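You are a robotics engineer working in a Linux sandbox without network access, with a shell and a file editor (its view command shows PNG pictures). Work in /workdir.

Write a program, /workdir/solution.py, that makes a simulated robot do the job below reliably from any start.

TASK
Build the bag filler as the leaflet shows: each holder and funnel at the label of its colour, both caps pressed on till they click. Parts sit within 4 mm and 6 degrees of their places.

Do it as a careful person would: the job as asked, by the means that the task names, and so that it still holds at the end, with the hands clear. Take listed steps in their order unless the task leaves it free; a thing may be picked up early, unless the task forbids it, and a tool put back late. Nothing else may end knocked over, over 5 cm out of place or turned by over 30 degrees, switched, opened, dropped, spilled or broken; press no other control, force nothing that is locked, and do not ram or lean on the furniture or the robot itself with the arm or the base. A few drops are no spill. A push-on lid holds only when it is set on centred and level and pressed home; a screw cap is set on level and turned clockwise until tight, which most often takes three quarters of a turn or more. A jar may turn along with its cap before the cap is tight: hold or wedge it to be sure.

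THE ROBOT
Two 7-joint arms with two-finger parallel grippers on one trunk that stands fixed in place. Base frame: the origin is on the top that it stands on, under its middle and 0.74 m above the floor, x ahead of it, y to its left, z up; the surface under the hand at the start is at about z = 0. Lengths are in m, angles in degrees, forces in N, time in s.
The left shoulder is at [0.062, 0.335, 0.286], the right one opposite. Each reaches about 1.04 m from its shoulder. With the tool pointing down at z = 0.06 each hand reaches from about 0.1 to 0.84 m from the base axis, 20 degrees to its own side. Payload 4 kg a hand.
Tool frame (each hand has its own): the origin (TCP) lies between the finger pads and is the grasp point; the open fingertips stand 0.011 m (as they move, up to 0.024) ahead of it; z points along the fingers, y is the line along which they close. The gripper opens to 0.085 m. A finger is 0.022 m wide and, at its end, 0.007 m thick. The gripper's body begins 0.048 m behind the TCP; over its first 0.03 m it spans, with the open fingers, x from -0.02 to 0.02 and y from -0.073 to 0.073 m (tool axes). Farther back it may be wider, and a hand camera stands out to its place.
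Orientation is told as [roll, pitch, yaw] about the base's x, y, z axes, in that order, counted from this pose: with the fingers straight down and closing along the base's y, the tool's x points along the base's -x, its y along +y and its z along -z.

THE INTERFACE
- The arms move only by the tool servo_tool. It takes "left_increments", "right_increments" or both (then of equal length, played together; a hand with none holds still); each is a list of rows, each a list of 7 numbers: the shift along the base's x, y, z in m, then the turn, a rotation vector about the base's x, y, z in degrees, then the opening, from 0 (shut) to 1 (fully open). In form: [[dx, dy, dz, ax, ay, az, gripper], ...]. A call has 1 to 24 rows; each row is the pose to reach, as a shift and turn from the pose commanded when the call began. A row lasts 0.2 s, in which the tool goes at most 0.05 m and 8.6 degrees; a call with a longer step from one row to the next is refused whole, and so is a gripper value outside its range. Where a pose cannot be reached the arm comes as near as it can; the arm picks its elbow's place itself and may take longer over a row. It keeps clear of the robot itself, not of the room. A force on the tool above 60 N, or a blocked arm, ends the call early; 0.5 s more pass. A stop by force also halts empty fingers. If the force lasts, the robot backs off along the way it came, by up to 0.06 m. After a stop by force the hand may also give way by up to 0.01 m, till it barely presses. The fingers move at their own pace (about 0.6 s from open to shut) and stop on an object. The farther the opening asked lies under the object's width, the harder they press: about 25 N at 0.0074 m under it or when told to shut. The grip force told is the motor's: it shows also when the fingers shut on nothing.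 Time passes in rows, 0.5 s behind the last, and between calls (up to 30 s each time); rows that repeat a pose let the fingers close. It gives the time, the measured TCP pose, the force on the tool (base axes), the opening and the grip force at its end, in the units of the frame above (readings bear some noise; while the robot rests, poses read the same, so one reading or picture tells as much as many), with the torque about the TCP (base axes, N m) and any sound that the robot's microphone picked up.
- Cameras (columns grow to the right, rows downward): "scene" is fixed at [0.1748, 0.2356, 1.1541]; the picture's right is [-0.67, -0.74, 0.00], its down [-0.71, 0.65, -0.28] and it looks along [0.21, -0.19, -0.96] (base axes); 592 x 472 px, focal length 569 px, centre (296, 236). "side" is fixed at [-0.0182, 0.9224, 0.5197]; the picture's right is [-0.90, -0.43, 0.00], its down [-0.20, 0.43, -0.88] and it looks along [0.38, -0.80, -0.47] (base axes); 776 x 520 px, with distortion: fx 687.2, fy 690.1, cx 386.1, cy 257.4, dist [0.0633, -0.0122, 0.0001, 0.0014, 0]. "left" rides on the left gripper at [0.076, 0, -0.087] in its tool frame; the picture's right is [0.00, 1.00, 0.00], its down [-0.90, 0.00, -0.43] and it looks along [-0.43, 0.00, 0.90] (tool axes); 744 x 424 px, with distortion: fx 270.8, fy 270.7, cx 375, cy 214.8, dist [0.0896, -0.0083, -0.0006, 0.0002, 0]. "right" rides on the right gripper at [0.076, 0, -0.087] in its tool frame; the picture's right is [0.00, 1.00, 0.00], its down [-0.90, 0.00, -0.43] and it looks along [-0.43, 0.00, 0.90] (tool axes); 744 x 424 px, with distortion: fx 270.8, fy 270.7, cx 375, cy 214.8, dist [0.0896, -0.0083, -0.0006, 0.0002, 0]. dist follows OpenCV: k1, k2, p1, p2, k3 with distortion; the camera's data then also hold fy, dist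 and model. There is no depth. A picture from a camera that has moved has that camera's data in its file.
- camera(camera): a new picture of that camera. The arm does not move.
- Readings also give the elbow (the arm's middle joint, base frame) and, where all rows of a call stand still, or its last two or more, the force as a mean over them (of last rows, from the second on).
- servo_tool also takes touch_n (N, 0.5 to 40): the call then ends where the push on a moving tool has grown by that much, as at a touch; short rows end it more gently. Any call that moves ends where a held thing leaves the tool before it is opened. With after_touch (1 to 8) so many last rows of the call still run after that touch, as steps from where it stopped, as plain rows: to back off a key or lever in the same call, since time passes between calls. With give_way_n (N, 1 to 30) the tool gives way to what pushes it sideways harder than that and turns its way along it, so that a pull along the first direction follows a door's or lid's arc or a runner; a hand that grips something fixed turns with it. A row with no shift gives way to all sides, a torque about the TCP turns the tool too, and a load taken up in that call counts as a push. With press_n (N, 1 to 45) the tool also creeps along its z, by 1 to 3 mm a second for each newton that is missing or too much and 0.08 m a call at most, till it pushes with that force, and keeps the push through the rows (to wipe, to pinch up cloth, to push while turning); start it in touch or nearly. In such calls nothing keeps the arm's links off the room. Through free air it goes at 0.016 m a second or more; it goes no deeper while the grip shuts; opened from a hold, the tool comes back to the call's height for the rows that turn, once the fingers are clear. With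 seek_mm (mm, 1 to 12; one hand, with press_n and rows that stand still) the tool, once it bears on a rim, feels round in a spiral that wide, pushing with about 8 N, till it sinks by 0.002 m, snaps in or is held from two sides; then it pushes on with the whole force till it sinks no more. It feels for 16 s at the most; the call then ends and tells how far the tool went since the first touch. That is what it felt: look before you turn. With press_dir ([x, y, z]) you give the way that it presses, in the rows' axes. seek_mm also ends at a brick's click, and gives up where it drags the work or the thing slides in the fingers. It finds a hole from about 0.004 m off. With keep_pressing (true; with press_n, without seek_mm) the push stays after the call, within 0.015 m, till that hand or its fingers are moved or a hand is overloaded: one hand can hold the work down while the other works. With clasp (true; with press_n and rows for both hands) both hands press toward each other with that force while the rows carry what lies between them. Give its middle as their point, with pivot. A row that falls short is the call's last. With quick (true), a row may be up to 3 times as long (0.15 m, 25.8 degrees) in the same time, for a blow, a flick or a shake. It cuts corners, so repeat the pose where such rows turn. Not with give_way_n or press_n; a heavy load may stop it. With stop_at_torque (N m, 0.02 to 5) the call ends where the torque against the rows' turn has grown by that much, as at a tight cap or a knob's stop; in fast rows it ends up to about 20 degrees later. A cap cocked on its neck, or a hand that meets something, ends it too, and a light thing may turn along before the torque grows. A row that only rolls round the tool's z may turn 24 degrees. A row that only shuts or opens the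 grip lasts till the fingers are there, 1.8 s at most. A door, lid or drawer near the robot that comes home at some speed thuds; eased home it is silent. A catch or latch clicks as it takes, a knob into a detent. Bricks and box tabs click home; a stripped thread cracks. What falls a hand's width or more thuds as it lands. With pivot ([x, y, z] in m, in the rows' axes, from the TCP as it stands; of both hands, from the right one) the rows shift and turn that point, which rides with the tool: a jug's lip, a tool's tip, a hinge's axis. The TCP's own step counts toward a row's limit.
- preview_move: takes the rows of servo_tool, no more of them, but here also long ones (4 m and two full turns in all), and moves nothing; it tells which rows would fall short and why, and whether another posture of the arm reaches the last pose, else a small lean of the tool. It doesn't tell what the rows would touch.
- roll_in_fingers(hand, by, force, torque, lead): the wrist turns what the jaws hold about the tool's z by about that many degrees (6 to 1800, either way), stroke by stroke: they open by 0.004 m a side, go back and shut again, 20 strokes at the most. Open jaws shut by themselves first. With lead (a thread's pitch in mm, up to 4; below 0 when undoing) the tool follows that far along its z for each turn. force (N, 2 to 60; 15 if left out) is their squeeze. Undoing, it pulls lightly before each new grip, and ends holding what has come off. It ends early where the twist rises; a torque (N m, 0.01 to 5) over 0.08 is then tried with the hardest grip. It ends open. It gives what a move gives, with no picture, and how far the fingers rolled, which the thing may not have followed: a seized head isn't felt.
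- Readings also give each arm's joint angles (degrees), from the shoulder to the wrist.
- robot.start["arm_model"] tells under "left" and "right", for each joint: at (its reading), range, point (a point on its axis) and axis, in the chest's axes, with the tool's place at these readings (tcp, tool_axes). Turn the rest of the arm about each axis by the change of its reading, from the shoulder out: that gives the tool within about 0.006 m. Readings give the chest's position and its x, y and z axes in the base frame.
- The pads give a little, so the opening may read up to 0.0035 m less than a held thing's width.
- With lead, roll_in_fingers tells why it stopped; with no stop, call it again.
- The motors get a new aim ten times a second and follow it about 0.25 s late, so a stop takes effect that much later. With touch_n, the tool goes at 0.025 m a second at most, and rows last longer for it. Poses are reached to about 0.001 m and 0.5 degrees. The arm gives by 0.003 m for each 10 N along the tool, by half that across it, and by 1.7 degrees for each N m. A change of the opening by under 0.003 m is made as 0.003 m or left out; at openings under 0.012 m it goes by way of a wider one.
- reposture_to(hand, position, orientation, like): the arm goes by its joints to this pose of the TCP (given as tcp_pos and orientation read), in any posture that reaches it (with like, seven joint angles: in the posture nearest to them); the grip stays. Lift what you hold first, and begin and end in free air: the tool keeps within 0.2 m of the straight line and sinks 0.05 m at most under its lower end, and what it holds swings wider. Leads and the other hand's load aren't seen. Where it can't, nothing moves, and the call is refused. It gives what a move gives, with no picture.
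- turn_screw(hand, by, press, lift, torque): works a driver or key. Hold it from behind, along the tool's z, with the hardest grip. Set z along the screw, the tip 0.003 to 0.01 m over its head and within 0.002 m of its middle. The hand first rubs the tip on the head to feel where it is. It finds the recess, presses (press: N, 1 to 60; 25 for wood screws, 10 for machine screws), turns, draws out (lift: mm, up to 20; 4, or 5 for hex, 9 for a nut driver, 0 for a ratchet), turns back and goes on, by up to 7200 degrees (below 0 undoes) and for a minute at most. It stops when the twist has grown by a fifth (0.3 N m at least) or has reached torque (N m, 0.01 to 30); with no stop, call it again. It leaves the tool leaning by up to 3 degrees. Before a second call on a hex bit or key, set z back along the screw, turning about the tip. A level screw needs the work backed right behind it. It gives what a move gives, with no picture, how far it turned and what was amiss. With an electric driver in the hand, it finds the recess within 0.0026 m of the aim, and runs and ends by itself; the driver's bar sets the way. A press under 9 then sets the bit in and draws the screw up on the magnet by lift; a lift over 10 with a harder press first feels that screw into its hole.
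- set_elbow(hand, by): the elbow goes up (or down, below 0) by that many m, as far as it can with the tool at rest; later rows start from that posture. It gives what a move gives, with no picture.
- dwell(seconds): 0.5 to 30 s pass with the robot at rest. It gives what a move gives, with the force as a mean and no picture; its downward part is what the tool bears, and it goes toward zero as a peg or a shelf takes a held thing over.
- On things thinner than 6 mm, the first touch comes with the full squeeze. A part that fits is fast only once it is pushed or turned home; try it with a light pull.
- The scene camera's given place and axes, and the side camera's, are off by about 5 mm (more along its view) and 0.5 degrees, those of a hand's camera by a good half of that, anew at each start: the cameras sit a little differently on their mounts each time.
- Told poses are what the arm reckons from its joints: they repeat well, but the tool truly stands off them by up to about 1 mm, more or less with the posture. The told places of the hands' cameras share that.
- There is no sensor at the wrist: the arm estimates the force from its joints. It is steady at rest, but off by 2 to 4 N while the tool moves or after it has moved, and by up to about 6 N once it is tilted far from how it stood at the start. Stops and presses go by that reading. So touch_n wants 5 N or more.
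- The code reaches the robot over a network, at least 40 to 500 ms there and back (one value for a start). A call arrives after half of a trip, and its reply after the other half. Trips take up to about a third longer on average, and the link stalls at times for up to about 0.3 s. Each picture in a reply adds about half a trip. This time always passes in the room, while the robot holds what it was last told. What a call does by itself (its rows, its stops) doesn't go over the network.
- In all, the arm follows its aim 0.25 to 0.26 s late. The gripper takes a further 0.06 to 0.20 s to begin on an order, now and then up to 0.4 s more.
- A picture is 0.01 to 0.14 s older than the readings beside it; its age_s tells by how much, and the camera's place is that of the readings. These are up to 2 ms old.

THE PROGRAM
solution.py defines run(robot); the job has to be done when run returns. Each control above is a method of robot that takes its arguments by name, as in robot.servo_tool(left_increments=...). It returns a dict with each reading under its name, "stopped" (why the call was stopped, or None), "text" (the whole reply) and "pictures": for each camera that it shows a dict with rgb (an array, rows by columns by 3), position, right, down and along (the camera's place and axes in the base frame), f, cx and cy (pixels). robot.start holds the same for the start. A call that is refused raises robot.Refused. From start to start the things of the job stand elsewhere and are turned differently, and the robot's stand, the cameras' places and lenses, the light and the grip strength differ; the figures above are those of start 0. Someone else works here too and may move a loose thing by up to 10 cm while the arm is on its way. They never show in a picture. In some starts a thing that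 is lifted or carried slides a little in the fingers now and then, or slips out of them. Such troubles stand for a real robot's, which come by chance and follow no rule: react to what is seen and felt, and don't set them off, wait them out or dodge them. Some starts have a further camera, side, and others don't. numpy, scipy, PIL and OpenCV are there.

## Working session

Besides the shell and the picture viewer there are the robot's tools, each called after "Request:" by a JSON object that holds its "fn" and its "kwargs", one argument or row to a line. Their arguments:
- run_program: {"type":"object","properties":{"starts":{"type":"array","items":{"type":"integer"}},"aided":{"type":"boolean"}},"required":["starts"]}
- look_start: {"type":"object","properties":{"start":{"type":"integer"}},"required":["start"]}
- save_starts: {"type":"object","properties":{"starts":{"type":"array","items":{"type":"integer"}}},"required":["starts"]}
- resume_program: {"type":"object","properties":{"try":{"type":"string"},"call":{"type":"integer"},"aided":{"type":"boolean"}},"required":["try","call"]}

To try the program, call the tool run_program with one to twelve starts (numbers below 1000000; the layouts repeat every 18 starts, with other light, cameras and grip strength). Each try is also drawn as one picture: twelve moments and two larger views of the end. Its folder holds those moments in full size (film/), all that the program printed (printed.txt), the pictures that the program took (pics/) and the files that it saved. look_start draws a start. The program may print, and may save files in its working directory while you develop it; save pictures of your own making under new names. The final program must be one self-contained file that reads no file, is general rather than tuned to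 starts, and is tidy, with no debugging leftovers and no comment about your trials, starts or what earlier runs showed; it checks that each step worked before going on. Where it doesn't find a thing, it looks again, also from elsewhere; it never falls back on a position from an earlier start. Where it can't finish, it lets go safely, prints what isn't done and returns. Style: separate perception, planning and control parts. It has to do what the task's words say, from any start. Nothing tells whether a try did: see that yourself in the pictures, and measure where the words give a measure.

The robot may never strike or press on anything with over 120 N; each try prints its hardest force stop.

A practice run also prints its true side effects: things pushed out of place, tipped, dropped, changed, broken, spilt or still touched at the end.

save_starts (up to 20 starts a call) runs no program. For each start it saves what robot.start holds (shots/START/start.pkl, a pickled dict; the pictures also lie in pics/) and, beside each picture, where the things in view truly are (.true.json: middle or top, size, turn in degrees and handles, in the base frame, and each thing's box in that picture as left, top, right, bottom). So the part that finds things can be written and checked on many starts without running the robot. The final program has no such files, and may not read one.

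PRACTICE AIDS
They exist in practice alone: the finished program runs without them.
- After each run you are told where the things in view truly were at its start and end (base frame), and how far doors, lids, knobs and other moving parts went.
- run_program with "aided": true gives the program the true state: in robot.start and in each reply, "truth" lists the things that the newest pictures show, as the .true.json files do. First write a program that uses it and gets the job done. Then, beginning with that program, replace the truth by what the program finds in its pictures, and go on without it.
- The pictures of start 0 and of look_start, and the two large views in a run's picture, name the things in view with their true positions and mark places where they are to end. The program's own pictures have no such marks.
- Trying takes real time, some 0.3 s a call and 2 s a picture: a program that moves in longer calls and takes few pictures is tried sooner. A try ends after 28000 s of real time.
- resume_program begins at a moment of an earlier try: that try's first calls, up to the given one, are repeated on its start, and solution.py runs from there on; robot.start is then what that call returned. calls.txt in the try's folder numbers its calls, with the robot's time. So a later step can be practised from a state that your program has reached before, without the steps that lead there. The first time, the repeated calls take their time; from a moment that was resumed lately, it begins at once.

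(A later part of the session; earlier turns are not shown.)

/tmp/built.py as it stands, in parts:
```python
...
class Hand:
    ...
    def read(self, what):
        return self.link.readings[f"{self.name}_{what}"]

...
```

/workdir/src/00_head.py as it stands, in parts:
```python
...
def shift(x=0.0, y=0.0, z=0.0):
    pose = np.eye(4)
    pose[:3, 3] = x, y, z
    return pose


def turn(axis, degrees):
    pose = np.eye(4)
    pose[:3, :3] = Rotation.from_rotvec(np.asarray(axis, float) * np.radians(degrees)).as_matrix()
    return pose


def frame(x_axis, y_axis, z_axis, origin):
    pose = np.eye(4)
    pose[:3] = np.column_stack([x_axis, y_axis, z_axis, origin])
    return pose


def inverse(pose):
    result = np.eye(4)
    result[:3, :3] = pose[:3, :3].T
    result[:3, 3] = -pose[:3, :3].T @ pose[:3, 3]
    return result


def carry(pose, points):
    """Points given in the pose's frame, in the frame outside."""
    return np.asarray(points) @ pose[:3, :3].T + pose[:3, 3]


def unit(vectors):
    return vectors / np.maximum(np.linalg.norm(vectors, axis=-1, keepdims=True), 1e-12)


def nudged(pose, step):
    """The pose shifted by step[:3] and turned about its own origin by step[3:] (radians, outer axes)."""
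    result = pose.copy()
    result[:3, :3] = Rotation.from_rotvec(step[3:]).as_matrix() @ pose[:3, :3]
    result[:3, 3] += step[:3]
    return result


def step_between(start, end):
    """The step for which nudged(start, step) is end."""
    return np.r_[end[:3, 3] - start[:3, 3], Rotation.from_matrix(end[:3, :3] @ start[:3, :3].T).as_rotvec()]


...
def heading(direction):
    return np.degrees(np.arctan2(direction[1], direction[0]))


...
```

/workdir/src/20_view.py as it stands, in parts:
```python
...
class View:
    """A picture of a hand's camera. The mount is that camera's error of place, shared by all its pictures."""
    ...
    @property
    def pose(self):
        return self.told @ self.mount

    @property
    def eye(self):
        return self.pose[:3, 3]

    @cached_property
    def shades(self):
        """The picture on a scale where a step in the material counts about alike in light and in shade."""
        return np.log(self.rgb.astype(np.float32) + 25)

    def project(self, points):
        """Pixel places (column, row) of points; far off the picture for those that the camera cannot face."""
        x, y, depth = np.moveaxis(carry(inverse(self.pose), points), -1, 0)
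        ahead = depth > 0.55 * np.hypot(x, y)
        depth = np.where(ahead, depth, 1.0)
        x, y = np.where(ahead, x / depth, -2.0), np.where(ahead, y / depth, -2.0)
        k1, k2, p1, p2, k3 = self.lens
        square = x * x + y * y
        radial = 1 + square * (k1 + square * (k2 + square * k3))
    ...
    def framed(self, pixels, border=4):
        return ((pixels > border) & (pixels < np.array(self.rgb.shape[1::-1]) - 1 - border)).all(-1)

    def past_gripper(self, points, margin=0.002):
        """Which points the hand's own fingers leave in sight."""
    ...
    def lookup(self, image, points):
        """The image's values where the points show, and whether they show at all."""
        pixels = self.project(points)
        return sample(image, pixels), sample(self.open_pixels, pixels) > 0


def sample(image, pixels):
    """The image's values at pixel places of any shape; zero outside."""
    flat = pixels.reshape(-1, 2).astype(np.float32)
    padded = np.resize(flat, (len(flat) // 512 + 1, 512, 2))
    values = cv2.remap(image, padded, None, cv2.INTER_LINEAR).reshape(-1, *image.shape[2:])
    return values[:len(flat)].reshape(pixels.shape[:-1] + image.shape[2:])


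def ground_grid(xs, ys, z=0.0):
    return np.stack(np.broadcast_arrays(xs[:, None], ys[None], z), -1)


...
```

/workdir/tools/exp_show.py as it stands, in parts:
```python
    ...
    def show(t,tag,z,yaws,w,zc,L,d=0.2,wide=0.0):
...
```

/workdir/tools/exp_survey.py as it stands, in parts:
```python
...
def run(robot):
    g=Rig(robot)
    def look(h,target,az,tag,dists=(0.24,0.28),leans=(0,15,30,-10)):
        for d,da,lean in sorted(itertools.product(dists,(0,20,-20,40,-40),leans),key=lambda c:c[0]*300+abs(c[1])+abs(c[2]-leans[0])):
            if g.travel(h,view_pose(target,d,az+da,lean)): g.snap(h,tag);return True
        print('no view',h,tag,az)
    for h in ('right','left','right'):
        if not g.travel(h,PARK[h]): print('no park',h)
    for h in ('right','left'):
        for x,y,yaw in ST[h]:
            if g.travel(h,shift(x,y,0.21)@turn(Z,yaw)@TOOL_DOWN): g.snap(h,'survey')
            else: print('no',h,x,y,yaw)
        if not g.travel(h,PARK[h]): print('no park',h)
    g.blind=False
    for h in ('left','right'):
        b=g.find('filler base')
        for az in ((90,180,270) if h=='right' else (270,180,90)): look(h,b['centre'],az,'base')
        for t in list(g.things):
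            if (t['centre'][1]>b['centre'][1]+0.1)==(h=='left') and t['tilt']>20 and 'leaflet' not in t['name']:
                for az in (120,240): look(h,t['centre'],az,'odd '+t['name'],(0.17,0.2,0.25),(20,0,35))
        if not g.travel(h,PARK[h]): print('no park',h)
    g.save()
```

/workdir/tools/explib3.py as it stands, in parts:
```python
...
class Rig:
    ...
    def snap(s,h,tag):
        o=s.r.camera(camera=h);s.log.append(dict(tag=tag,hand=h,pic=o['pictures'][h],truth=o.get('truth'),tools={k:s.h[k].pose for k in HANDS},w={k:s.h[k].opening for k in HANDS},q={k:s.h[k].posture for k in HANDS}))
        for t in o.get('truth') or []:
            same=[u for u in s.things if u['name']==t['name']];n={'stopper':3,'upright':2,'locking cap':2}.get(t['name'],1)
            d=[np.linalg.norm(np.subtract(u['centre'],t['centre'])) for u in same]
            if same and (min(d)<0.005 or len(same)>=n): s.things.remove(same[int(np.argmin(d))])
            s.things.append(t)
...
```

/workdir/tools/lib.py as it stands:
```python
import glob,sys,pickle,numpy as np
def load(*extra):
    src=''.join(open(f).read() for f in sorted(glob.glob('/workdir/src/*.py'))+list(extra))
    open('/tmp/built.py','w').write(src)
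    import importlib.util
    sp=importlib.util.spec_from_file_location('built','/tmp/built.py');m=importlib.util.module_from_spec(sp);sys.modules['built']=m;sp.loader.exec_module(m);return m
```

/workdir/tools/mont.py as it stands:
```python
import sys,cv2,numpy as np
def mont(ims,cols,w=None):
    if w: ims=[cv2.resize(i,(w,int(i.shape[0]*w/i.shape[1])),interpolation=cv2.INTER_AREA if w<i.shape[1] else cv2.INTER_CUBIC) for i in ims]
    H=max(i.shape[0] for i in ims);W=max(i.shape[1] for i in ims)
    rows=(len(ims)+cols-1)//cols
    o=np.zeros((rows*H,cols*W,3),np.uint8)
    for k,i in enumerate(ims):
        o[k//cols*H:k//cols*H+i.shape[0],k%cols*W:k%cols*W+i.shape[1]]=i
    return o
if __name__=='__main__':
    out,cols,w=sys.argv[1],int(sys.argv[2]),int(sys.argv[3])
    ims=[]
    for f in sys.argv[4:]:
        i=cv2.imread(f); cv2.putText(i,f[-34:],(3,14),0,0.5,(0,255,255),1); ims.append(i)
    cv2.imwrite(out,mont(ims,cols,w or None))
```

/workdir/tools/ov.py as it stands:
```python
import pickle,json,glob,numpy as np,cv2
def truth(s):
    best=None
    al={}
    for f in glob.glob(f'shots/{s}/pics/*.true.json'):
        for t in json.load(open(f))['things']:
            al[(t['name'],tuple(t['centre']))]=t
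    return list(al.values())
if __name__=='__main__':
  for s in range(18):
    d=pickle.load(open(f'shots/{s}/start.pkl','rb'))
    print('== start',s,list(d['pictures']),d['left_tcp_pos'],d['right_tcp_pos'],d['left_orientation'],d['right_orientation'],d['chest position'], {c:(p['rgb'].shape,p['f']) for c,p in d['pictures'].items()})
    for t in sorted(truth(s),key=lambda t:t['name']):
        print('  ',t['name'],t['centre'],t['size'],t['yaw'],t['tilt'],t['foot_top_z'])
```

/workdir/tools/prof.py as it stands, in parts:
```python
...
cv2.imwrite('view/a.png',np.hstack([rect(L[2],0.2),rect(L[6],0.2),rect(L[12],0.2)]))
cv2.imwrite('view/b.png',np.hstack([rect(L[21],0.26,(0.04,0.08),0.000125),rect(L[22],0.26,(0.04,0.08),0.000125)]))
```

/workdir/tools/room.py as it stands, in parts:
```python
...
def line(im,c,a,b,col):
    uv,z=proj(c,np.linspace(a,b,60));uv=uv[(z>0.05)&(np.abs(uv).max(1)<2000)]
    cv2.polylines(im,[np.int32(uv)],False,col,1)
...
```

```bash
cd /workdir; cat > src/10_shapes.py <<'EOF'

# ======================================================================================================
# Models: shapes
# ======================================================================================================

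class Loft:
    """A body through a stack of rounded rectangles, given in mm as height, half length, half width, corner."""

    def __init__(self, rings, x=0.0, y=0.0):
        self.rings, self.middle = np.array(rings, float) / 1000, np.array([x, y, 0]) / 1000

    def depth(self, points):
        """About how far inside the points lie; below zero outside."""
        x, y, z = np.moveaxis(points - self.middle, -1, 0)
        heights = self.rings[:, 0]
        half_x, half_y, corner = (np.interp(z, heights, column) for column in self.rings.T[1:])
        x, y = np.abs(x) - half_x + corner, np.abs(y) - half_y + corner
        side = np.hypot(np.maximum(x, 0), np.maximum(y, 0)) + np.minimum(np.maximum(x, y), 0) - corner
        return np.minimum(-side, np.minimum(z - heights[0], heights[-1] - z))

    def mesh(self):
        """Corner points by ring and by turn, closed at both ends, and the normals of the faces between them."""
        count = 48 if self.rings[:, 3].any() else 4
        angles = (np.arange(count) + 0.5) * 2 * np.pi / count
        outward = np.column_stack([np.cos(angles), np.sin(angles)])
        rings = np.vstack([self.rings[0] * [1, 0, 0, 0], self.rings, self.rings[-1] * [1, 0, 0, 0]])[:, None]
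        flat = np.sign(outward) * (rings[..., 1:3] - rings[..., 3:]) + outward * rings[..., 3:]
        corners = np.dstack([flat, np.broadcast_to(rings[..., 0], flat.shape[:2])]) + self.middle
        turned = np.roll(corners, -1, axis=1)
        return corners, unit(np.cross(turned[1:] - corners[:-1], corners[1:] - turned[:-1]))


def turned_loft(profile, x=0.0, y=0.0):
    """A round body from pairs of height and radius."""
    return Loft([(z, radius, radius, radius) for z, radius in profile], x, y)


def slab(length, width, zs, corner=0.0, x=0.0, y=0.0):
    return Loft([(z, length / 2, width / 2, corner) for z in zs], x, y)


class Shape:
    """Bodies, less their hollows, with printed patches on them; and the edges that a picture may show."""

    def __init__(self, bodies, hollows=(), patches=(), spacing=0.0015):
        self.bodies, self.hollows = bodies, hollows
        self.corners = np.vstack([body.mesh()[0].reshape(-1, 3) for body in bodies])
        self.low, self.high = self.corners.min(0), self.corners.max(0)
        self.middle = (self.low + self.high) / 2
        edges = [self._edges(loft) for loft in (*bodies, *hollows)] + [self._outline(patch) for patch in patches]
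        starts, ends, first, second, printed = map(np.concatenate, zip(*edges))
        counts = np.ceil(np.linalg.norm(ends - starts, axis=1) / spacing - 1e-6).astype(int)
        counts[((first * second).sum(1) > 0.9999) & ~printed] = 0
        which = np.repeat(np.arange(len(counts)), counts)
        shares = (np.arange(len(which)) - (np.cumsum(counts) - counts)[which] + 0.5) / counts[which]
        self.points = starts[which] + shares[:, None] * (ends - starts)[which]
        self.tangents, self.faces = unit(ends - starts)[which], np.stack([first[which], second[which]])
        self.printed, self.creased = printed[which], (self.faces[0] * self.faces[1]).sum(1) < 0.6

    def _edges(self, loft):
        corners, normals = loft.mesh()
        if loft in self.hollows:
            mouths = self.depth(corners[[0, -1], 0] + [-0.0004 * Z, 0.0004 * Z]) < 0
            normals[[0, -1]] *= np.where(mouths, -1, 1)[:, None, None]
            normals = -normals
        around = corners[1:-1], np.roll(corners, -1, axis=1)[1:-1], normals[:-1], normals[1:]
        upward = corners[:-1], corners[1:], np.roll(normals, 1, axis=1), normals
        columns = [np.vstack([a.reshape(-1, 3), b.reshape(-1, 3)]) for a, b in zip(around, upward)]
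        return *columns, np.zeros(len(columns[0]), bool)

    @staticmethod
    def _outline(patch):
        ring = patch.mesh()[0][1]
        up = np.tile(Z, (len(ring), 1))
        return ring, np.roll(ring, -1, axis=0), up, up, np.ones(len(ring), bool)

    def depth(self, points):
        inside = np.max([body.depth(points) for body in self.bodies], axis=0)
        for hollow in self.hollows:
            inside = np.minimum(inside, -hollow.depth(points))
        return inside

    def hides(self, eye, points, margin=0.00015, steps=40):
        """Which of the points the shape hides from the eye; all in the shape's own frame."""
        rays = eye - points
        bounds = (np.array([self.low, self.high])[:, None] - points) / np.where(rays == 0, 1e-9, rays)
        enter, leave = np.maximum(bounds.min(0).max(1), 0), np.minimum(bounds.max(0).min(1), 1)
        hidden = enter < leave
        shares = np.linspace(enter[hidden], leave[hidden], steps + 1)[1:, :, None]
        hidden[hidden] = (self.depth(points[hidden] + shares * rays[hidden]) > margin).any(0)
        return hidden

    def edges_from(self, eye):
        """The edge points that face the eye, as indices, and which of them are rims with a gap behind."""
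        facing = ((eye - self.points) * self.faces).sum(2) > 0
        rim = facing[0] != facing[1]
        chosen = np.flatnonzero(rim | (facing[0] & (self.creased | self.printed)))
        return chosen, rim[chosen] | self.printed[chosen]
EOF
cat > src/12_things.py <<'EOF'

def make_shapes(**d):
    g=lambda k,v:d.get(k,v)
    pitch,sx=g('pitch',80),g('sx',138.5)
    pockets=[slab(g('pl',53.5),g('pw',37.2),(g('pz',18),26),x=x,y=g('py',0)) for x in (-pitch,0,pitch)]
    slots=[slab(g('sl',12.8),g('sw',41),(2,26),x=x,y=g('sy',0)) for x in (-sx,sx)]
    labels=[slab(g('ll',66),g('lw',22),(26,26),x=x,y=g('ly',-35.5)) for x in (-pitch,0,pitch)]
    S={}
    S['base']=Shape([slab(g('bl',320),g('bw',104),(2,26),g('bc',5))],pockets+slots,labels,spacing=0.002)
    S['deck']=Shape([slab(g('dl',308),g('dw',58),(0,10),g('dc',6))],[turned_loft([(0,g('dr',19)),(10,g('dr',19))],x) for x in (-g('dp',80),0,g('dp',80))]+[turned_loft([(0,g('dpr',5.6)),(10,g('dpr',5.6))],x) for x in (-g('dsx',138.5),g('dsx',138.5))],spacing=0.002)
    S['upright']=Shape([Loft([(0,4.7,18.7,0),(1.5,6,20,0),(20,6,20,0),(20,6,29,0),(118,6,29,0)]),turned_loft([(118,5),(137.5,5),(140,3)])])
    S['holder']=Shape([Loft([(0,24.8,16.8,2),(1.3,26,18,3),(52,26,18,3)])],[slab(g('hl',47.5),g('hw',31.5),(2.5,52),1)])
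    S['funnel']=Shape([turned_loft([(0,14),(30.5,14),(36.5,18),(44,18),(44,23),(67,g('fr',29.2)),(84,g('fr',29.2))])],[turned_loft([(0,g('fi',11)),(g('fz',47),g('fi',11)),(g('fz',47),20),(67,g('fri',26.5)),(84,g('fri',26.5))])])
    S['stopper']=Shape([turned_loft([(0,8),(4,10.2),(16,10.2),(16,15.5),(18,15.5),(23,4),(58,4),(58,7),(60,8.9),(77,8.9),(78,8)])])
    S['cap']=Shape([turned_loft([(0,g('cr',11.5)),(g('cz',15),g('cr',11.5)),(19,g('ct',7))])],[turned_loft([(0,5.5),(13,5.5)])])
    return S
EOF
cat > src/24_fit.py <<'EOF'

# ======================================================================================================
# Perception: fitting shapes to the edges in pictures
# ======================================================================================================

@dataclass(eq=False)
class Thing:
    shape: Shape
    pose: np.ndarray

    def hides(self, eye, points):
        inward = inverse(self.pose)
        return self.shape.hides(carry(inward, eye), carry(inward, points))


class Sighting:
    """The edges of one thing that one picture should show."""

    def __init__(self, view, thing, others=(), gap=3.0):
        self.view, self.thing = view, thing
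        shape = thing.shape
        chosen, rim = shape.edges_from(carry(inverse(thing.pose), view.eye))
        self.points, self.tangents, self.rim = shape.points[chosen], shape.tangents[chosen], rim
        pixels, normals = self.in_picture()
        cells = np.column_stack([pixels // gap, np.abs(normals[:, 0]) > 0.7, rim]) @ [4, 4096, 2, 1]
        keep = np.unique(cells, return_index=True)[1]
        keep = keep[view.framed(pixels[keep])]
        places = carry(thing.pose, self.points[keep])
        shown = view.past_gripper(places)
        for blocker in (thing, *others):
            shown[shown] = ~blocker.hides(view.eye, places[shown])
        self._keep(keep[shown])

    def _keep(self, which):
        self.points, self.tangents, self.rim = self.points[which], self.tangents[which], self.rim[which]

    def __len__(self):
        return len(self.points)

    def in_picture(self):
        """Where the edge points show, and the directions across the edges there."""
        pixels, ahead = self.view.project(carry(self.thing.pose, [self.points, self.points + 0.0002 * self.tangents]))
        return pixels, unit(ahead - pixels)[:, ::-1] * [1, -1]

    def match(self, reach):
        """How far across each edge the picture's own edge lies, in pixels, and how clear it is, from 0 to 1."""
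        pixels, normals = self.in_picture()
        offsets = np.arange(-reach - 2, reach + 2.1, 0.5)
        lines = pixels[:, None] + offsets[:, None] * normals[:, None]
        beside = normals[:, None, ::-1] * [1, -1]
        colours = sample(self.view.colours, np.stack([lines - 1.2 * beside, lines, lines + 1.2 * beside])).mean(0)
        slopes = np.linalg.norm(colours[:, 3:] - colours[:, :-3], axis=2)
        before, here, after = slopes[:, :-2], slopes[:, 1:-1], slopes[:, 2:]
        offsets = offsets[1:-4] + 0.75 + 0.25 * (after - before) / np.maximum(2 * here - before - after, 1e-6)
        levels = colours.mean(2)[:, 2:-3] + 30
        clearness = np.where((here > before) & (here >= after), here ** 2 / (here ** 2 + (0.07 * levels) ** 2), 0)
        worth = clearness * (here / levels) ** 0.3 / (1 + (offsets / reach) ** 2 * 2)
        best = np.arange(len(self)), worth.argmax(1)
        return np.clip(offsets[best], -reach - 1, reach + 1), clearness[best]

    def equations(self, reach):
        """Misses in pixels, their weights, and how a shift of each edge point in the room would change them."""
        misses, clearness = self.match(reach)
        places, normals = carry(self.thing.pose, self.points), self.in_picture()[1]
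        moved = self.view.project(places + 0.0001 * np.vstack([np.zeros(3), np.eye(3)])[:, None])
        slopes = ((moved[1:] - moved[0]) * normals).sum(2).T / 0.0001
        weights = clearness * np.where(self.rim, 1, 0.4) / (1 + (misses / (0.3 * reach)) ** 2) ** 2
        return misses, weights, slopes, places

    def agreement(self):
        """For each edge point, how well the picture bears it out, from 0 to 1."""
        misses, clearness = self.match(2)
        return clearness * np.exp(-0.5 * (misses / 0.8) ** 2)
EOF
python3 - <<'EOF'
s=open('/workdir/src/20_view.py').read()
s=s.replace('''    @cached_property
    def shades(self):''','''    @cached_property
    def colours(self):
        return self.rgb.astype(np.float32)

    @cached_property
    def shades(self):''')
open('/workdir/src/20_view.py','w').write(s)
EOF
cat > tools/ba.py <<'EOF'
"""bundle adjustment with shape parameters"""
import sys;sys.path.insert(0,'/workdir/tools')
from lib import *
import cv2
from mont import mont
M=load()
def views_of(path,mounts=None):
    L=pickle.load(open(path,'rb'));mounts=mounts or {h:np.eye(4) for h in M.HANDS}
    V=[]
    for e in L:
        if e['hand'] not in mounts: continue
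        v=M.View(e['pic'],mounts[e['hand']],e['w'][e['hand']] if isinstance(e['w'],dict) else e['w']);v.tag=e['tag'];v.hand=e['hand'];v.truth=e['truth'];V.append(v)
    return V,mounts
def draw(v,things,scale=4,pad=12,others=(),gamma=0.7):
    S=[M.Sighting(v,t,[o for o in list(things)+list(others) if o is not t]) for t in things];S=[s for s in S if len(s)]
    if not S: return None
    px=np.vstack([s.in_picture()[0] for s in S]);lo=np.maximum(px.min(0)-pad,0).astype(int);hi=(px.max(0)+pad).astype(int)
    im=v.rgb[lo[1]:hi[1],lo[0]:hi[0],::-1]
    if scale>20: scale=max(1,min(8,int(scale/max(im.shape[:2]))))
    im=cv2.resize(im,None,fx=scale,fy=scale,interpolation=cv2.INTER_CUBIC);im=(255*(im/255)**gamma).astype('uint8')
    for s in S:
        for p,a,r in zip(s.in_picture()[0],s.agreement(),s.rim):
            q=(p-lo+0.5)*scale-0.5;cv2.circle(im,(int(round(q[0])),int(round(q[1]))),1 if r else 0,(255,0,255) if a<0.4 else (255,255,0),-1)
    return im
def bundle(views,things,mounts,names,params,free,reaches=(6,4,3,2,2,2,2),viewerr=True,log=True):
    hs=list(mounts);nt=len(things);nv=len(views)
    N=6*nt+12+6*nv+len(free);oT=0;oM=6*nt;oV=oM+12;oP=oV+6*nv
    verr=np.zeros((nv,6));told=[v.told.copy() for v in views];p0=[t.pose.copy() for t in things]
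    for reach in reaches:
        S=M.make_shapes(**params)
        for t,n in zip(things,names): t.shape=S[n]
        Sd={k:M.make_shapes(**{**params,k:params[k]+0.01}) for k in free}
        H=np.zeros((N,N));b=np.zeros(N);res=[]
        for j,v in enumerate(views):
            for i,t in enumerate(things):
                s=M.Sighting(v,t,[o for o in things if o is not t])
                if len(s)<10: continue
                m,w,g,P=s.equations(reach);J=np.zeros((len(m),N))
                J[:,6*i:6*i+6]=np.hstack([g,np.cross(P-t.pose[:3,3],g)])
                C=-np.hstack([g,np.cross(P-v.eye,g)]);J[:,oV+6*j:oV+6*j+6]=C
                R=v.pose[:3,:3];k=oM+6*hs.index(v.hand);J[:,k:k+6]=np.hstack([C[:,:3]@R,C[:,3:]@R])
                from scipy.spatial import cKDTree
                for k,f in enumerate(free):
                    S2=Sd[f][names[i]]
                    if len(S2.points)==len(t.shape.points) and np.array_equal(S2.points,t.shape.points): continue
                    _,ix=cKDTree(np.hstack([S2.points,S2.tangents*0.01])).query(np.hstack([s.points,s.tangents*0.01]))
                    d=(S2.points[ix]-s.points);d-=s.tangents*(d*s.tangents).sum(1,keepdims=True);d[np.linalg.norm(d,axis=1)>3e-5]=0
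                    J[:,oP+k]=((d@t.pose[:3,:3].T)*g).sum(1)/0.01
                w=w*2;H+=J.T@(J*w[:,None]);b+=J.T@(w*m);res.append(np.c_[m,w])
        pri=np.zeros(N);cur=np.zeros(N)
        for i,t in enumerate(things):
            pri[6*i:6*i+6]=1/np.array([0.01,0.01,0.00005,0.0002,0.0002,0.1])**2;cur[6*i:6*i+6]=M.step_between(p0[i],t.pose)
        for k,h in enumerate(hs): pri[oM+6*k:oM+6*k+6]=1/np.array([0.003]*3+[0.006]*3)**2;cur[oM+6*k:oM+6*k+6]=M.step_between(np.eye(4),mounts[h])
        pri[oV:oP]=np.tile(1/np.array([0.0004]*3+[0.001]*3)**2,nv)*(1 if viewerr else 1e6);cur[oV:oP]=verr.ravel();pri[oP:]=0.5
        x=np.linalg.solve(H+np.diag(pri),b-pri*cur)
        for i,t in enumerate(things): t.pose=M.nudged(t.pose,x[6*i:6*i+6])
        for k,h in enumerate(hs): mounts[h][:]=mounts[h]@M.nudged(np.eye(4),x[oM+6*k:oM+6*k+6])
        verr+=x[oV:oP].reshape(-1,6)
        for v,T,e in zip(views,told,verr): v.told=M.nudged(T,e)
        for k,f in enumerate(free): params[f]+=x[oP+k]
        res=np.vstack(res)
    if log:
        print('rms',np.sqrt(np.average(res[:,0]**2,weights=res[:,1])).round(3),'n',len(res),'meanw',res[:,1].mean().round(2)/2)
        for h in hs: print(h,(M.step_between(np.eye(4),mounts[h])*([1000]*3+[57.3]*3)).round(2))
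        print('view err rms',(np.sqrt((verr**2).mean(0))*([1000]*3+[57.3]*3)).round(2))
        print({k:round(float(params[k]),2) for k in free})
def tthing(S,t):
    n={'filler base':'base','funnel deck':'deck','locking cap':'cap'}.get(t['name'],t['name'].split()[-1])
    if n not in S: return None,None
    T=M.shift(*t['centre'][:2],t['foot_top_z'][0])@M.turn(M.Z,t['yaw'])
    if n=='upright': T=T
    return n,M.Thing(S[n],T)
EOF
cat > /tmp/t.py <<'EOF'
import sys;sys.path.insert(0,'/workdir/tools')
from ba import *
from ov import truth
import time
for run,s in (('004_start0',0),('009_start5',5),('009_start12',12)):
    V,mounts=views_of(f'runs/{run}/log.pkl');S=M.make_shapes()
    nt=[tthing(S,t) for t in truth(s) if t['name'] in ('filler base','funnel deck')];names,things=zip(*nt)
    P=dict(pitch=80,sx=138.5,pl=53.5,pw=37.2,pz=18,py=0,sl=12.8,sw=41,sy=0,ll=66,lw=22,ly=-35.5,bl=320,bw=104,dl=308,dw=58,dr=19,dp=80,dpr=5.6,dsx=138.5)
    V=[v for v in V if min(np.linalg.norm(v.eye-t.pose[:3,3]) for t in things)<0.33]
    t0=time.time();bundle(V,things,mounts,names,P,list(P),reaches=(8,6,4,3,3,2,2,2));print(len(V),time.time()-t0)
    for t in things: print(t.pose[:3,3].round(4),M.heading(t.pose[:3,0]).round(2))
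    if s==0:
        cv2.imwrite('view/a.png',mont([draw(V[1],things[:1],3),draw(V[8],things[1:],3)],1))
EOF
rm -f view/a.png; python3 /tmp/t.py
```

```text
rms 0.177 n 20605 meanw 0.57
left [ 1.57  0.34 -3.96  0.02 -0.09 -0.11]
right [ 0.12  1.09  1.69  0.44 -0.16  0.01]
view err rms [0.24 0.45 0.38 0.07 0.05 0.04]
{'pitch': 79.86, 'sx': 137.7, 'pl': 53.43, 'pw': 37.43, 'pz': 17.95, 'py': -0.02, 'sl': 12.58, 'sw': 40.7, 'sy': -0.03, 'll': 65.86, 'lw': 21.91, 'ly': -35.98, 'bl': 319.24, 'bw': 103.81, 'dl': 306.0, 'dw': 57.73, 'dr': 18.56, 'dp': 79.47, 'dpr': 5.57, 'dsx': 137.2}
26 15.27612829208374
[3.116e-01 2.200e-02 1.000e-04] -154.47
[0.369  0.3394 0.0159] 3.22
rms 0.273 n 12699 meanw 0.37
left [-0.8  -0.77 -0.42  0.18 -0.1  -0.14]
right [-6.33 -0.62 -1.4  -0.21  0.81  0.26]
view err rms [0.51 0.33 0.54 0.05 0.04 0.12]
{'pitch': 80.1, 'sx': 138.22, 'pl': 53.53, 'pw': 37.44, 'pz': 18.15, 'py': -0.47, 'sl': 12.28, 'sw': 40.06, 'sy': -0.39, 'll': 66.05, 'lw': 21.83, 'ly': -36.2, 'bl': 320.56, 'bw': 104.34, 'dl': 307.53, 'dw': 58.21, 'dr': 18.61, 'dp': 80.15, 'dpr': 5.21, 'dsx': 138.24}
12 7.220620393753052
[ 0.3515  0.0558 -0.    ] -89.62
[0.3808 0.3409 0.016 ] 1.73
rms 0.202 n 13876 meanw 0.48
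left [ 0.56  2.06  1.09 -0.14 -0.14 -0.27]
right [ 1.22 -0.49 -0.47 -0.11 -0.05  0.02]
view err rms [0.33 0.57 0.44 0.04 0.04 0.02]
{'pitch': 80.06, 'sx': 138.06, 'pl': 53.48, 'pw': 37.48, 'pz': 17.97, 'py': 0.0, 'sl': 12.63, 'sw': 40.82, 'sy': 0.0, 'll': 66.04, 'lw': 21.95, 'ly': -35.94, 'bl': 320.04, 'bw': 103.94, 'dl': 308.17, 'dw': 58.06, 'dr': 18.69, 'dp': 80.07, 'dpr': 5.54, 'dsx': 138.16}
14 7.976090669631958
[0.2974 0.1416 0.    ] 122.76
[0.3461 0.4048 0.016 ] 1.17
```

```bash
cd /workdir; cat > /tmp/t2.py <<'EOF'
import sys;sys.path.insert(0,'/workdir/tools')
from ba import *
ims=[]
for s in (2,5,7,10,12):
    V,mounts=views_of(f'runs/009_start{s}/log.pkl')
    for v in V:
        if v.tag.startswith('odd'):
            im=v.rgb[110:230,315:435,::-1];im=cv2.resize(im,None,fx=2.6,fy=2.6,interpolation=cv2.INTER_CUBIC);im=(255*(im/255)**0.6).astype('uint8');cv2.putText(im,f'{s} {v.tag}',(3,14),0,0.5,(0,255,255),1);ims.append(im)
cv2.imwrite('view/b.png',mont(ims,6))
EOF
rm -f view/b.png; python3 /tmp/t2.py
```

```text
(no output)
```

View /workdir/view/b.png

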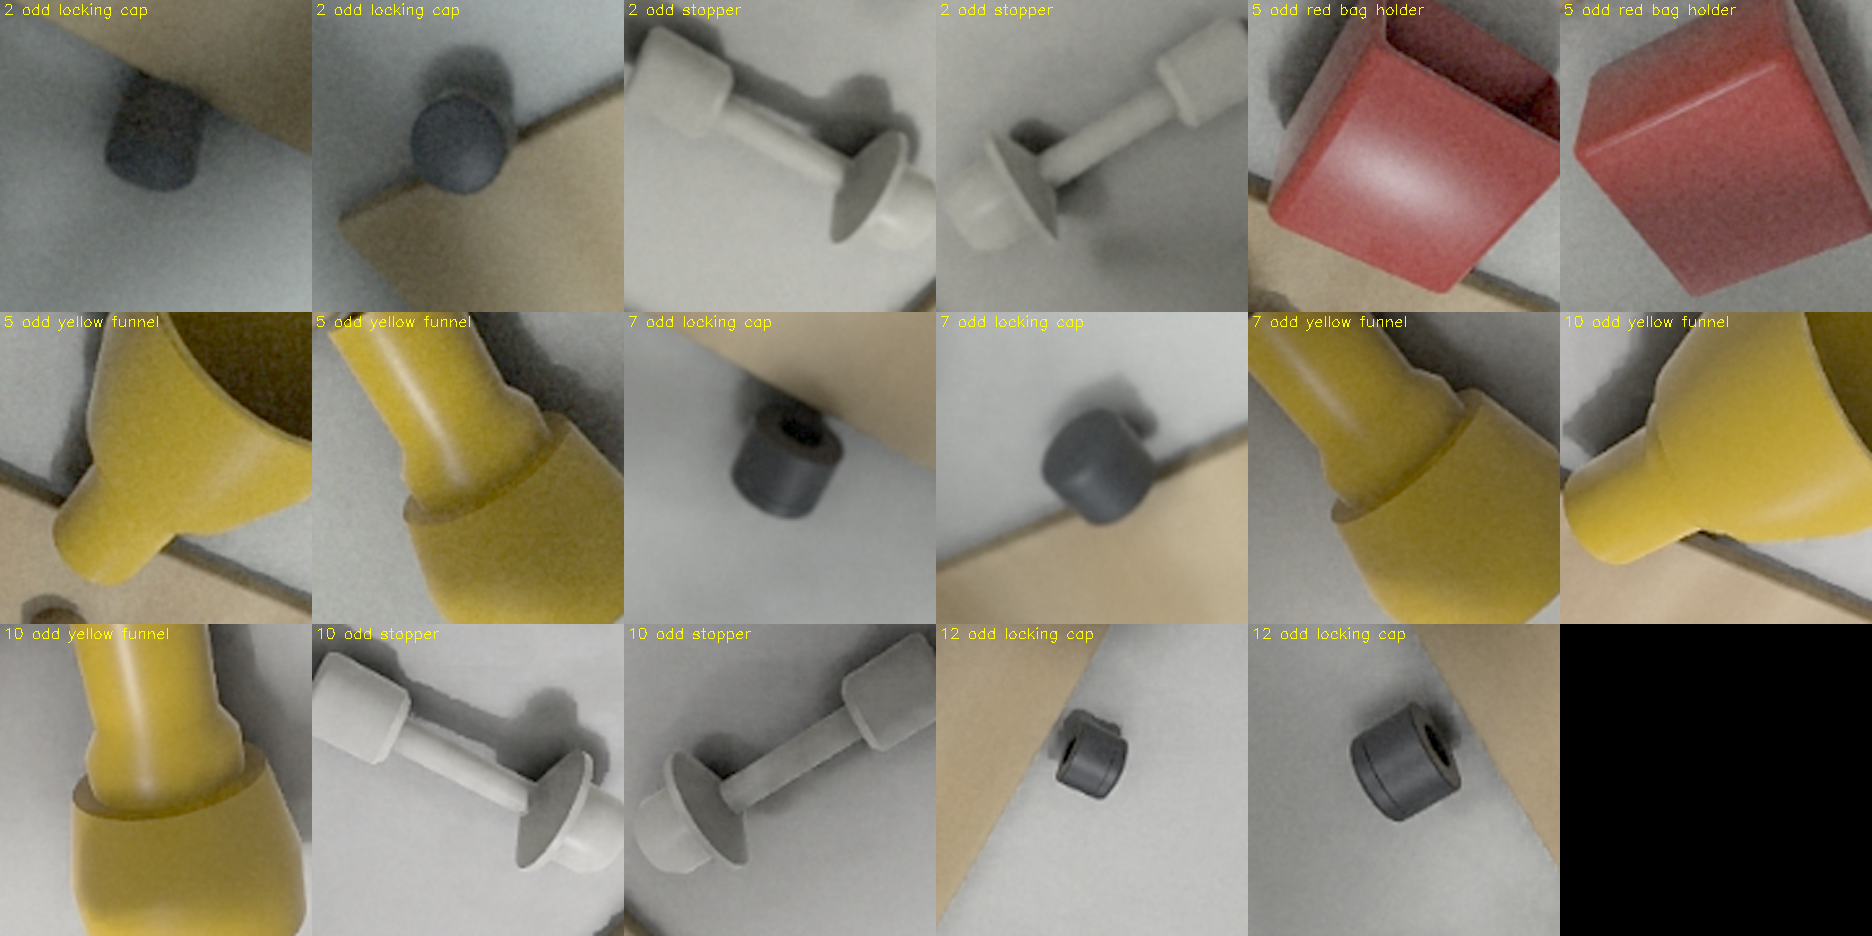

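```bash
cd /workdir; cat > src/12_things.py <<'EOF'

def make_shapes(**d):
    g=lambda k,v:d.get(k,v)
    pitch,sx=80,138
    pockets=[slab(53.5,37.5,(18,26),x=x) for x in (-pitch,0,pitch)]
    slots=[slab(12.7,40.8,(2,26),x=x) for x in (-sx,sx)]
    labels=[slab(66,22,(26,26),x=x,y=-36) for x in (-pitch,0,pitch)]
    S={}
    S['base']=Shape([slab(320,104,(2,26),5)],pockets+slots,labels,spacing=0.002)
    S['deck']=Shape([slab(308,58,(0,10),6)],[turned_loft([(0,18.7),(10,18.7)],x) for x in (-80,0,80)]+[turned_loft([(0,5.6),(10,5.6)],x) for x in (-138,138)],spacing=0.002)
    t,w=g('ut',6),g('uw',29)
    S['upright']=Shape([Loft([(0,4.7,18.7,0),(1.5,t,20,0),(g('u1',20),t,20,0),(g('u1',20),t,w,0),(g('u2',118),t,w,0)]),turned_loft([(g('u2',118),g('ur',5)),(g('u3',137.5),g('ur',5)),(g('u4',140),g('ur2',3))])])
    a,b=g('ha',26),g('hb',18)
    S['holder']=Shape([Loft([(0,a-1.2,b-1.2,2),(1.3,a,b,3),(g('hz',52),a,b,3)])],[slab(g('hl',47.5),g('hw',31.5),(g('hf',2.5),g('hz',52)),1)])
    fr=g('fr',29.2);ft=g('ft',84)
    S['funnel']=Shape([turned_loft([(0,g('f0',14)),(30.5,g('f0',14)),(36.5,18),(44,18),(44,g('f1',23)),(g('fk',67),fr),(ft,g('fr2',29.2))])],[turned_loft([(0,g('fi',11)),(g('fz0',40),g('fi',11)),(g('fz',47),g('fi2',12)),(g('fz',47),g('fi3',20)),(67,g('fri',26.5)),(ft,g('fri',26.5))])])
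    S['stopper']=Shape([turned_loft([(0,8),(4,g('s0',10.2)),(16,g('s0',10.2)),(16,g('s1',15.5)),(18,g('s1',15.5)),(23,g('s2',4)),(58,g('s2',4)),(58,7),(60,g('s3',8.9)),(g('sz',77),g('s3',8.9)),(g('sz',77)+1,g('s3',8.9)-0.9)])])
    S['cap']=Shape([turned_loft([(0,g('cr',11.5)),(g('cz',15),g('cr',11.5)),(g('cz2',17.3),g('cr2',9.5)),(g('cz3',19),g('ct',4))])],[turned_loft([(0,5.5),(13,5.5)])])
    return S
EOF
cat > /tmp/t.py <<'EOF'
import sys;sys.path.insert(0,'/workdir/tools')
from ba import *
from ov import truth
import time
for run,s in (('004_start0',0),('009_start12',12)):
    V,mounts=views_of(f'runs/{run}/log.pkl');S=M.make_shapes()
    nt=[tthing(S,t) for t in truth(s) if t['tilt']<2];nt=[x for x in nt if x[0]];names,things=zip(*nt)
    P=dict(ut=6,uw=29,u1=20,u2=118,ur=5,u3=137.5,u4=140,ur2=3,ha=26,hb=18,hz=52,hl=47.5,hw=31.5,hf=2.5,fr=29.2,fr2=29.2,ft=84,f0=14,f1=23,fk=67,fi=11,fz=47,fi2=12,fi3=20,fri=26.5,s0=10.2,s1=15.5,s2=4,s3=8.9,sz=77,cr=11.5,cz=15,cz2=17.3,cr2=9.5,cz3=19,ct=4)
    if s==0: V=V[:1]+V[3:4]+V[13:25]+V[28:]
    t0=time.time();bundle(V,things,mounts,names,P,list(P),reaches=(6,4,3,2,2,2));print(len(V),time.time()-t0)
    if s==0:
        ims=[]
        for v in V:
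            n=v.tag.replace('pin','upright')
            c=[t for t,k in zip(things,names) if k==n and n!='base']
            if c:
                t=min(c,key=lambda t:np.linalg.norm(v.project(M.carry(t.pose,t.shape.middle))-[375,167]))
                im=draw(v,[t],390,others=things)
                if im is not None: ims.append(im)
        cv2.imwrite('view/a.png',mont(ims[2:3]+ims[6:],5))
EOF
rm -f view/a.png; python3 /tmp/t.py
```

```text
rms 0.267 n 33790 meanw 0.415
left [ 0.51 -0.12 -2.95 -0.11  0.11 -0.07]
right [ 0.06  1.09  1.23  0.39 -0.09 -0.04]
view err rms [0.38 0.51 0.5  0.08 0.06 0.04]
{'ut': 6.22, 'uw': 29.25, 'u1': 19.63, 'u2': 117.7, 'ur': 4.97, 'u3': 137.28, 'u4': 139.65, 'ur2': 3.48, 'ha': 25.76, 'hb': 17.84, 'hz': 51.82, 'hl': 46.33, 'hw': 30.66, 'hf': 3.36, 'fr': 28.91, 'fr2': 28.91, 'ft': 83.77, 'f0': 13.93, 'f1': 22.89, 'fk': 66.08, 'fi': 10.87, 'fz': 47.29, 'fi2': 11.49, 'fi3': 19.46, 'fri': 26.37, 's0': 10.23, 's1': 15.51, 's2': 3.91, 's3': 8.93, 'sz': 76.83, 'cr': 11.19, 'cz': 16.2, 'cz2': 17.16, 'cr2': 10.31, 'cz3': 19.0, 'ct': 4.0}
29 23.483402729034424
rms 0.3 n 35889 meanw 0.3
left [ 0.32  1.42  0.84 -0.2  -0.12 -0.31]
right [ 0.22 -0.16 -0.34 -0.1   0.07  0.07]
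view err rms [0.39 0.44 0.59 0.06 0.05 0.06]
{'ut': 5.73, 'uw': 28.34, 'u1': 20.78, 'u2': 118.22, 'ur': 5.22, 'u3': 138.04, 'u4': 140.4, 'ur2': 1.79, 'ha': 25.57, 'hb': 17.66, 'hz': 51.84, 'hl': 47.09, 'hw': 30.92, 'hf': 3.68, 'fr': 29.31, 'fr2': 29.08, 'ft': 83.9, 'f0': 13.49, 'f1': 22.59, 'fk': 69.5, 'fi': 10.72, 'fz': 47.0, 'fi2': 12.02, 'fi3': 20.02, 'fri': 26.46, 's0': 10.5, 's1': 15.3, 's2': 3.97, 's3': 8.91, 'sz': 76.73, 'cr': 10.87, 'cz': 16.41, 'cz2': 16.18, 'cr2': 8.62, 'cz3': 19.03, 'ct': 4.02}
26 19.185237407684326
```

View /workdir/view/a.png

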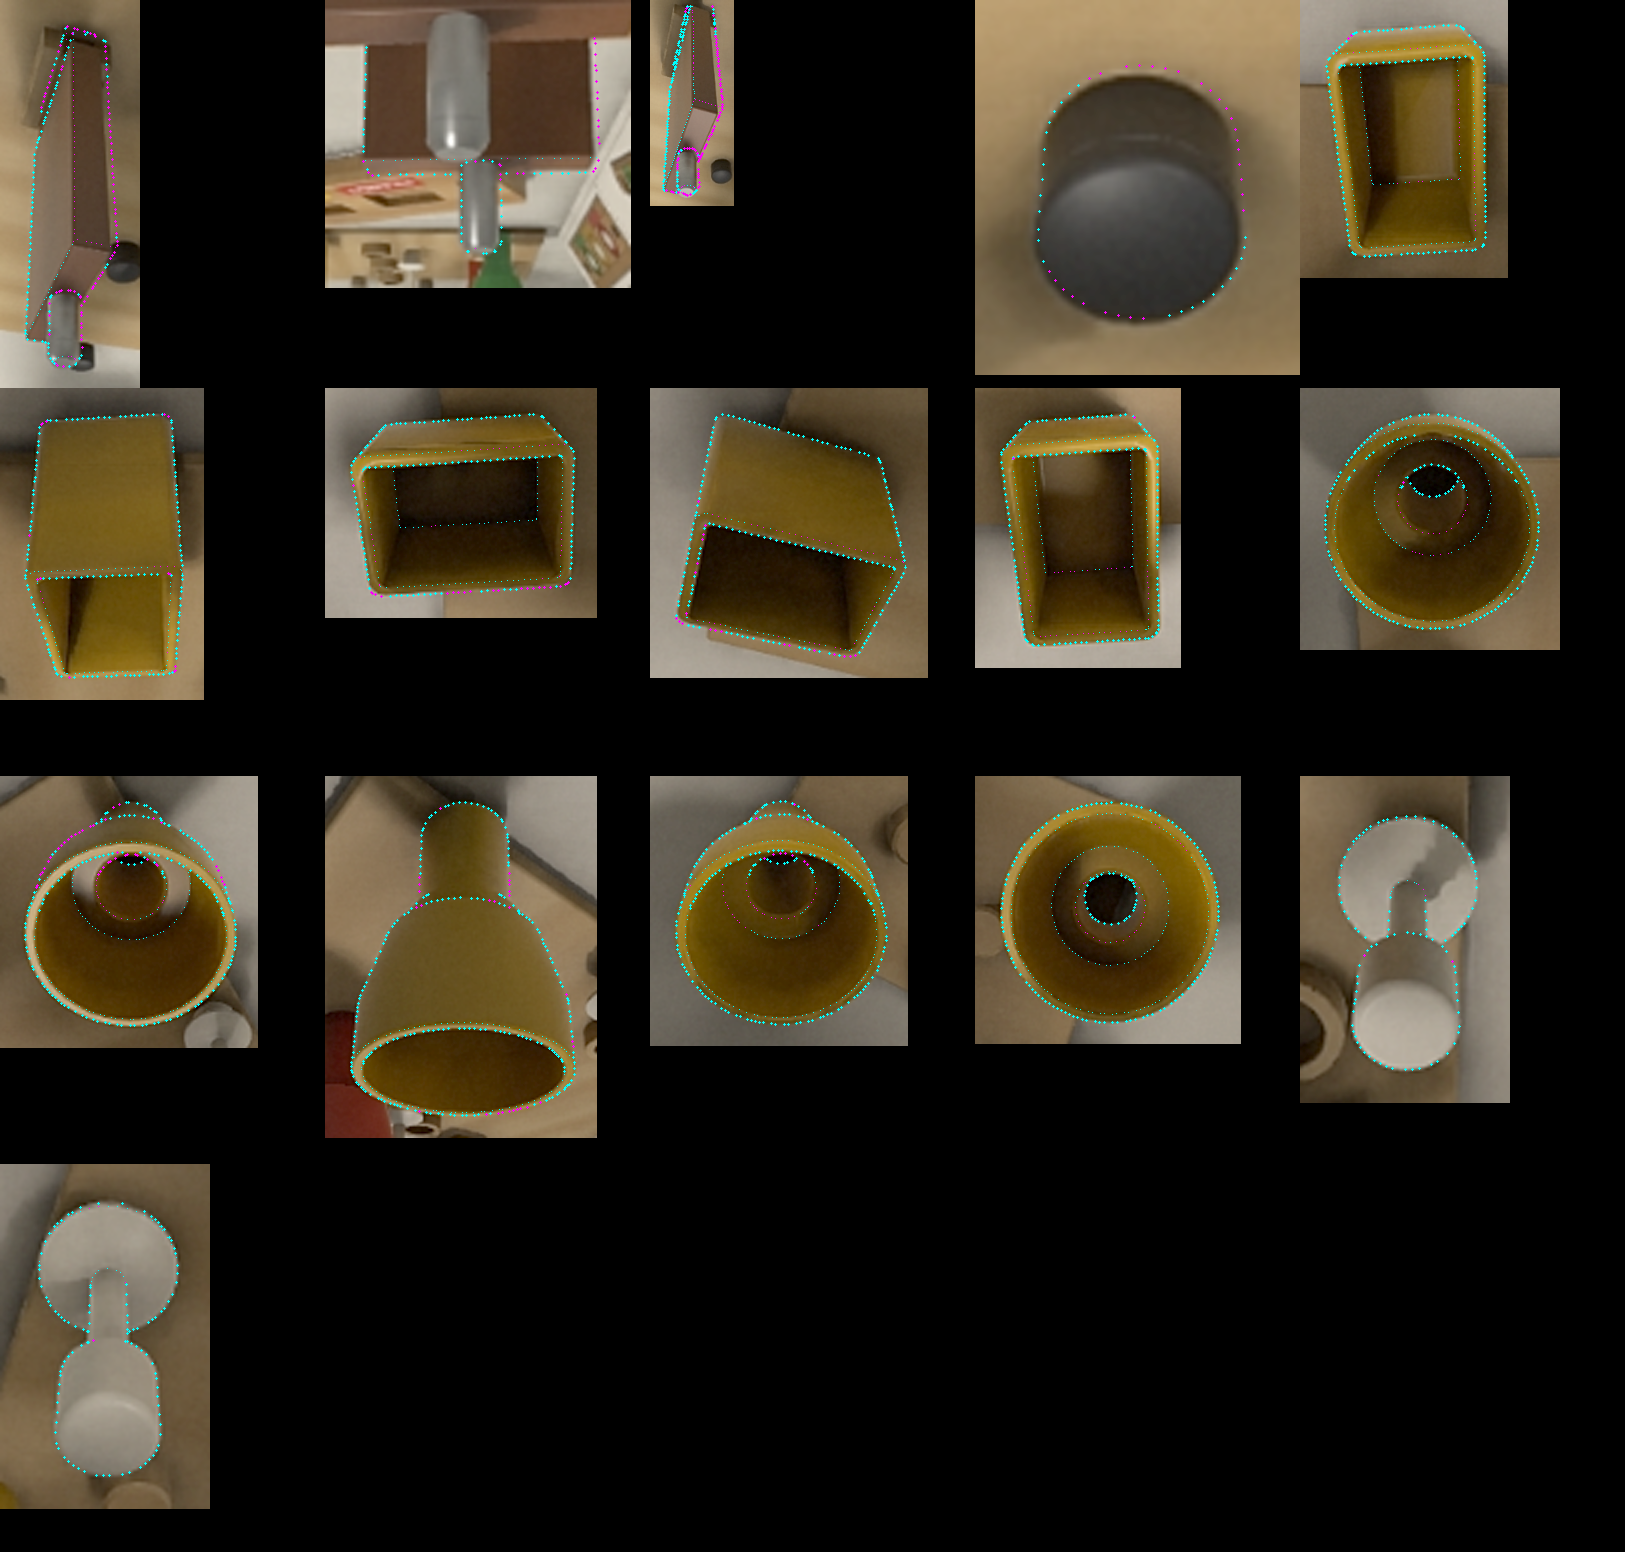

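```bash
cd /workdir; cat > /tmp/t.py <<'EOF'
import sys;sys.path.insert(0,'/workdir/tools')
from ba import *
from ov import truth
def mosaic(V,T,span,res):
    xs=np.arange(-span[0],span[0],res);ys=-np.arange(-span[1],span[1],res)
    P=M.carry(T,M.ground_grid(xs,ys).transpose(1,0,2));st=[]
    for v in V:
        c,ok=v.lookup(v.colours,P);c[~ok|(np.linalg.norm(P-v.eye,axis=2)>0.42)]=np.nan;st.append(c)
    im=np.nan_to_num(np.nanmedian(st,0))[...,::-1];im=(255*(im/255)**0.7).astype('uint8').copy()
    for mm in range(-int(span[1]*50)*20,int(span[1]*1000),20):
        r=int(round((-mm/1000+span[1])/res));cv2.line(im,(0,r),(10,r),(0,0,255),1);cv2.putText(im,str(mm),(12,r+4),0,0.4,(255,0,0),1)
    for mm in range(-int(span[0]*50)*20,int(span[0]*1000),20):
        c=int(round((mm/1000+span[0])/res));cv2.line(im,(c,0),(c,10),(0,0,255),1);cv2.putText(im,str(mm),(c-12,22),0,0.35,(255,0,0),1)
    return im
import warnings;warnings.simplefilter('ignore')
V,mounts=views_of('runs/009_start12/log.pkl');S=M.make_shapes()
nt=[tthing(S,t) for t in truth(12) if t['name'] in ('filler base','funnel deck')];names,things=zip(*nt)
bundle([v for v in V if min(np.linalg.norm(v.eye-t.pose[:3,3]) for t in things)<0.33],things,mounts,names,{},[],viewerr=False)
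a=mosaic(V,M.shift(0.35,-0.18,0.018)@M.turn(M.Z,-90),(0.16,0.18),0.0005)
b=mosaic(V,M.shift(0.344,0.49,0.018)@M.turn(M.Z,-89),(0.16,0.18),0.0005)
cv2.imwrite('view/a.png',np.hstack([a,b,mosaic(V,M.shift(0.62,0.15,0.133)@M.turn(M.Z,-90)@M.turn(M.X,54),(0.25,0.2),0.0004/0.72)[:720]]))
print([t for v in V for t in v.truth if 'board' in t['name'] or 'leaf' in t['name']][::8])
EOF
rm -f view/a.png; python3 /tmp/t.py | cut -c1-1500
```

```text
rms 0.294 n 13895 meanw 0.345
left [ 0.68  1.78  1.05 -0.13 -0.05 -0.31]
right [-0.93 -1.01 -0.69 -0.18  0.24  0.13]
view err rms [0. 0. 0. 0. 0. 0.]
{}
[{'name': 'funnel board', 'centre': [0.35, -0.18, 0.012], 'size': [0.27, 0.32, 0.024], 'yaw': -90.0, 'tilt': 0, 'foot_top_z': [0.0, 0.024]}, {'name': 'funnel board', 'centre': [0.35, -0.18, 0.012], 'size': [0.27, 0.32, 0.024], 'yaw': -90.0, 'tilt': 0, 'foot_top_z': [0.0, 0.024]}, {'name': 'filler frame board', 'centre': [0.344, 0.49, 0.011], 'size': [0.27, 0.32, 0.022], 'yaw': -89.0, 'tilt': 0, 'foot_top_z': [0.0, 0.022]}, {'name': 'filler frame board', 'centre': [0.344, 0.49, 0.011], 'size': [0.27, 0.32, 0.022], 'yaw': -89.0, 'tilt': 0, 'foot_top_z': [0.0, 0.022]}]
```

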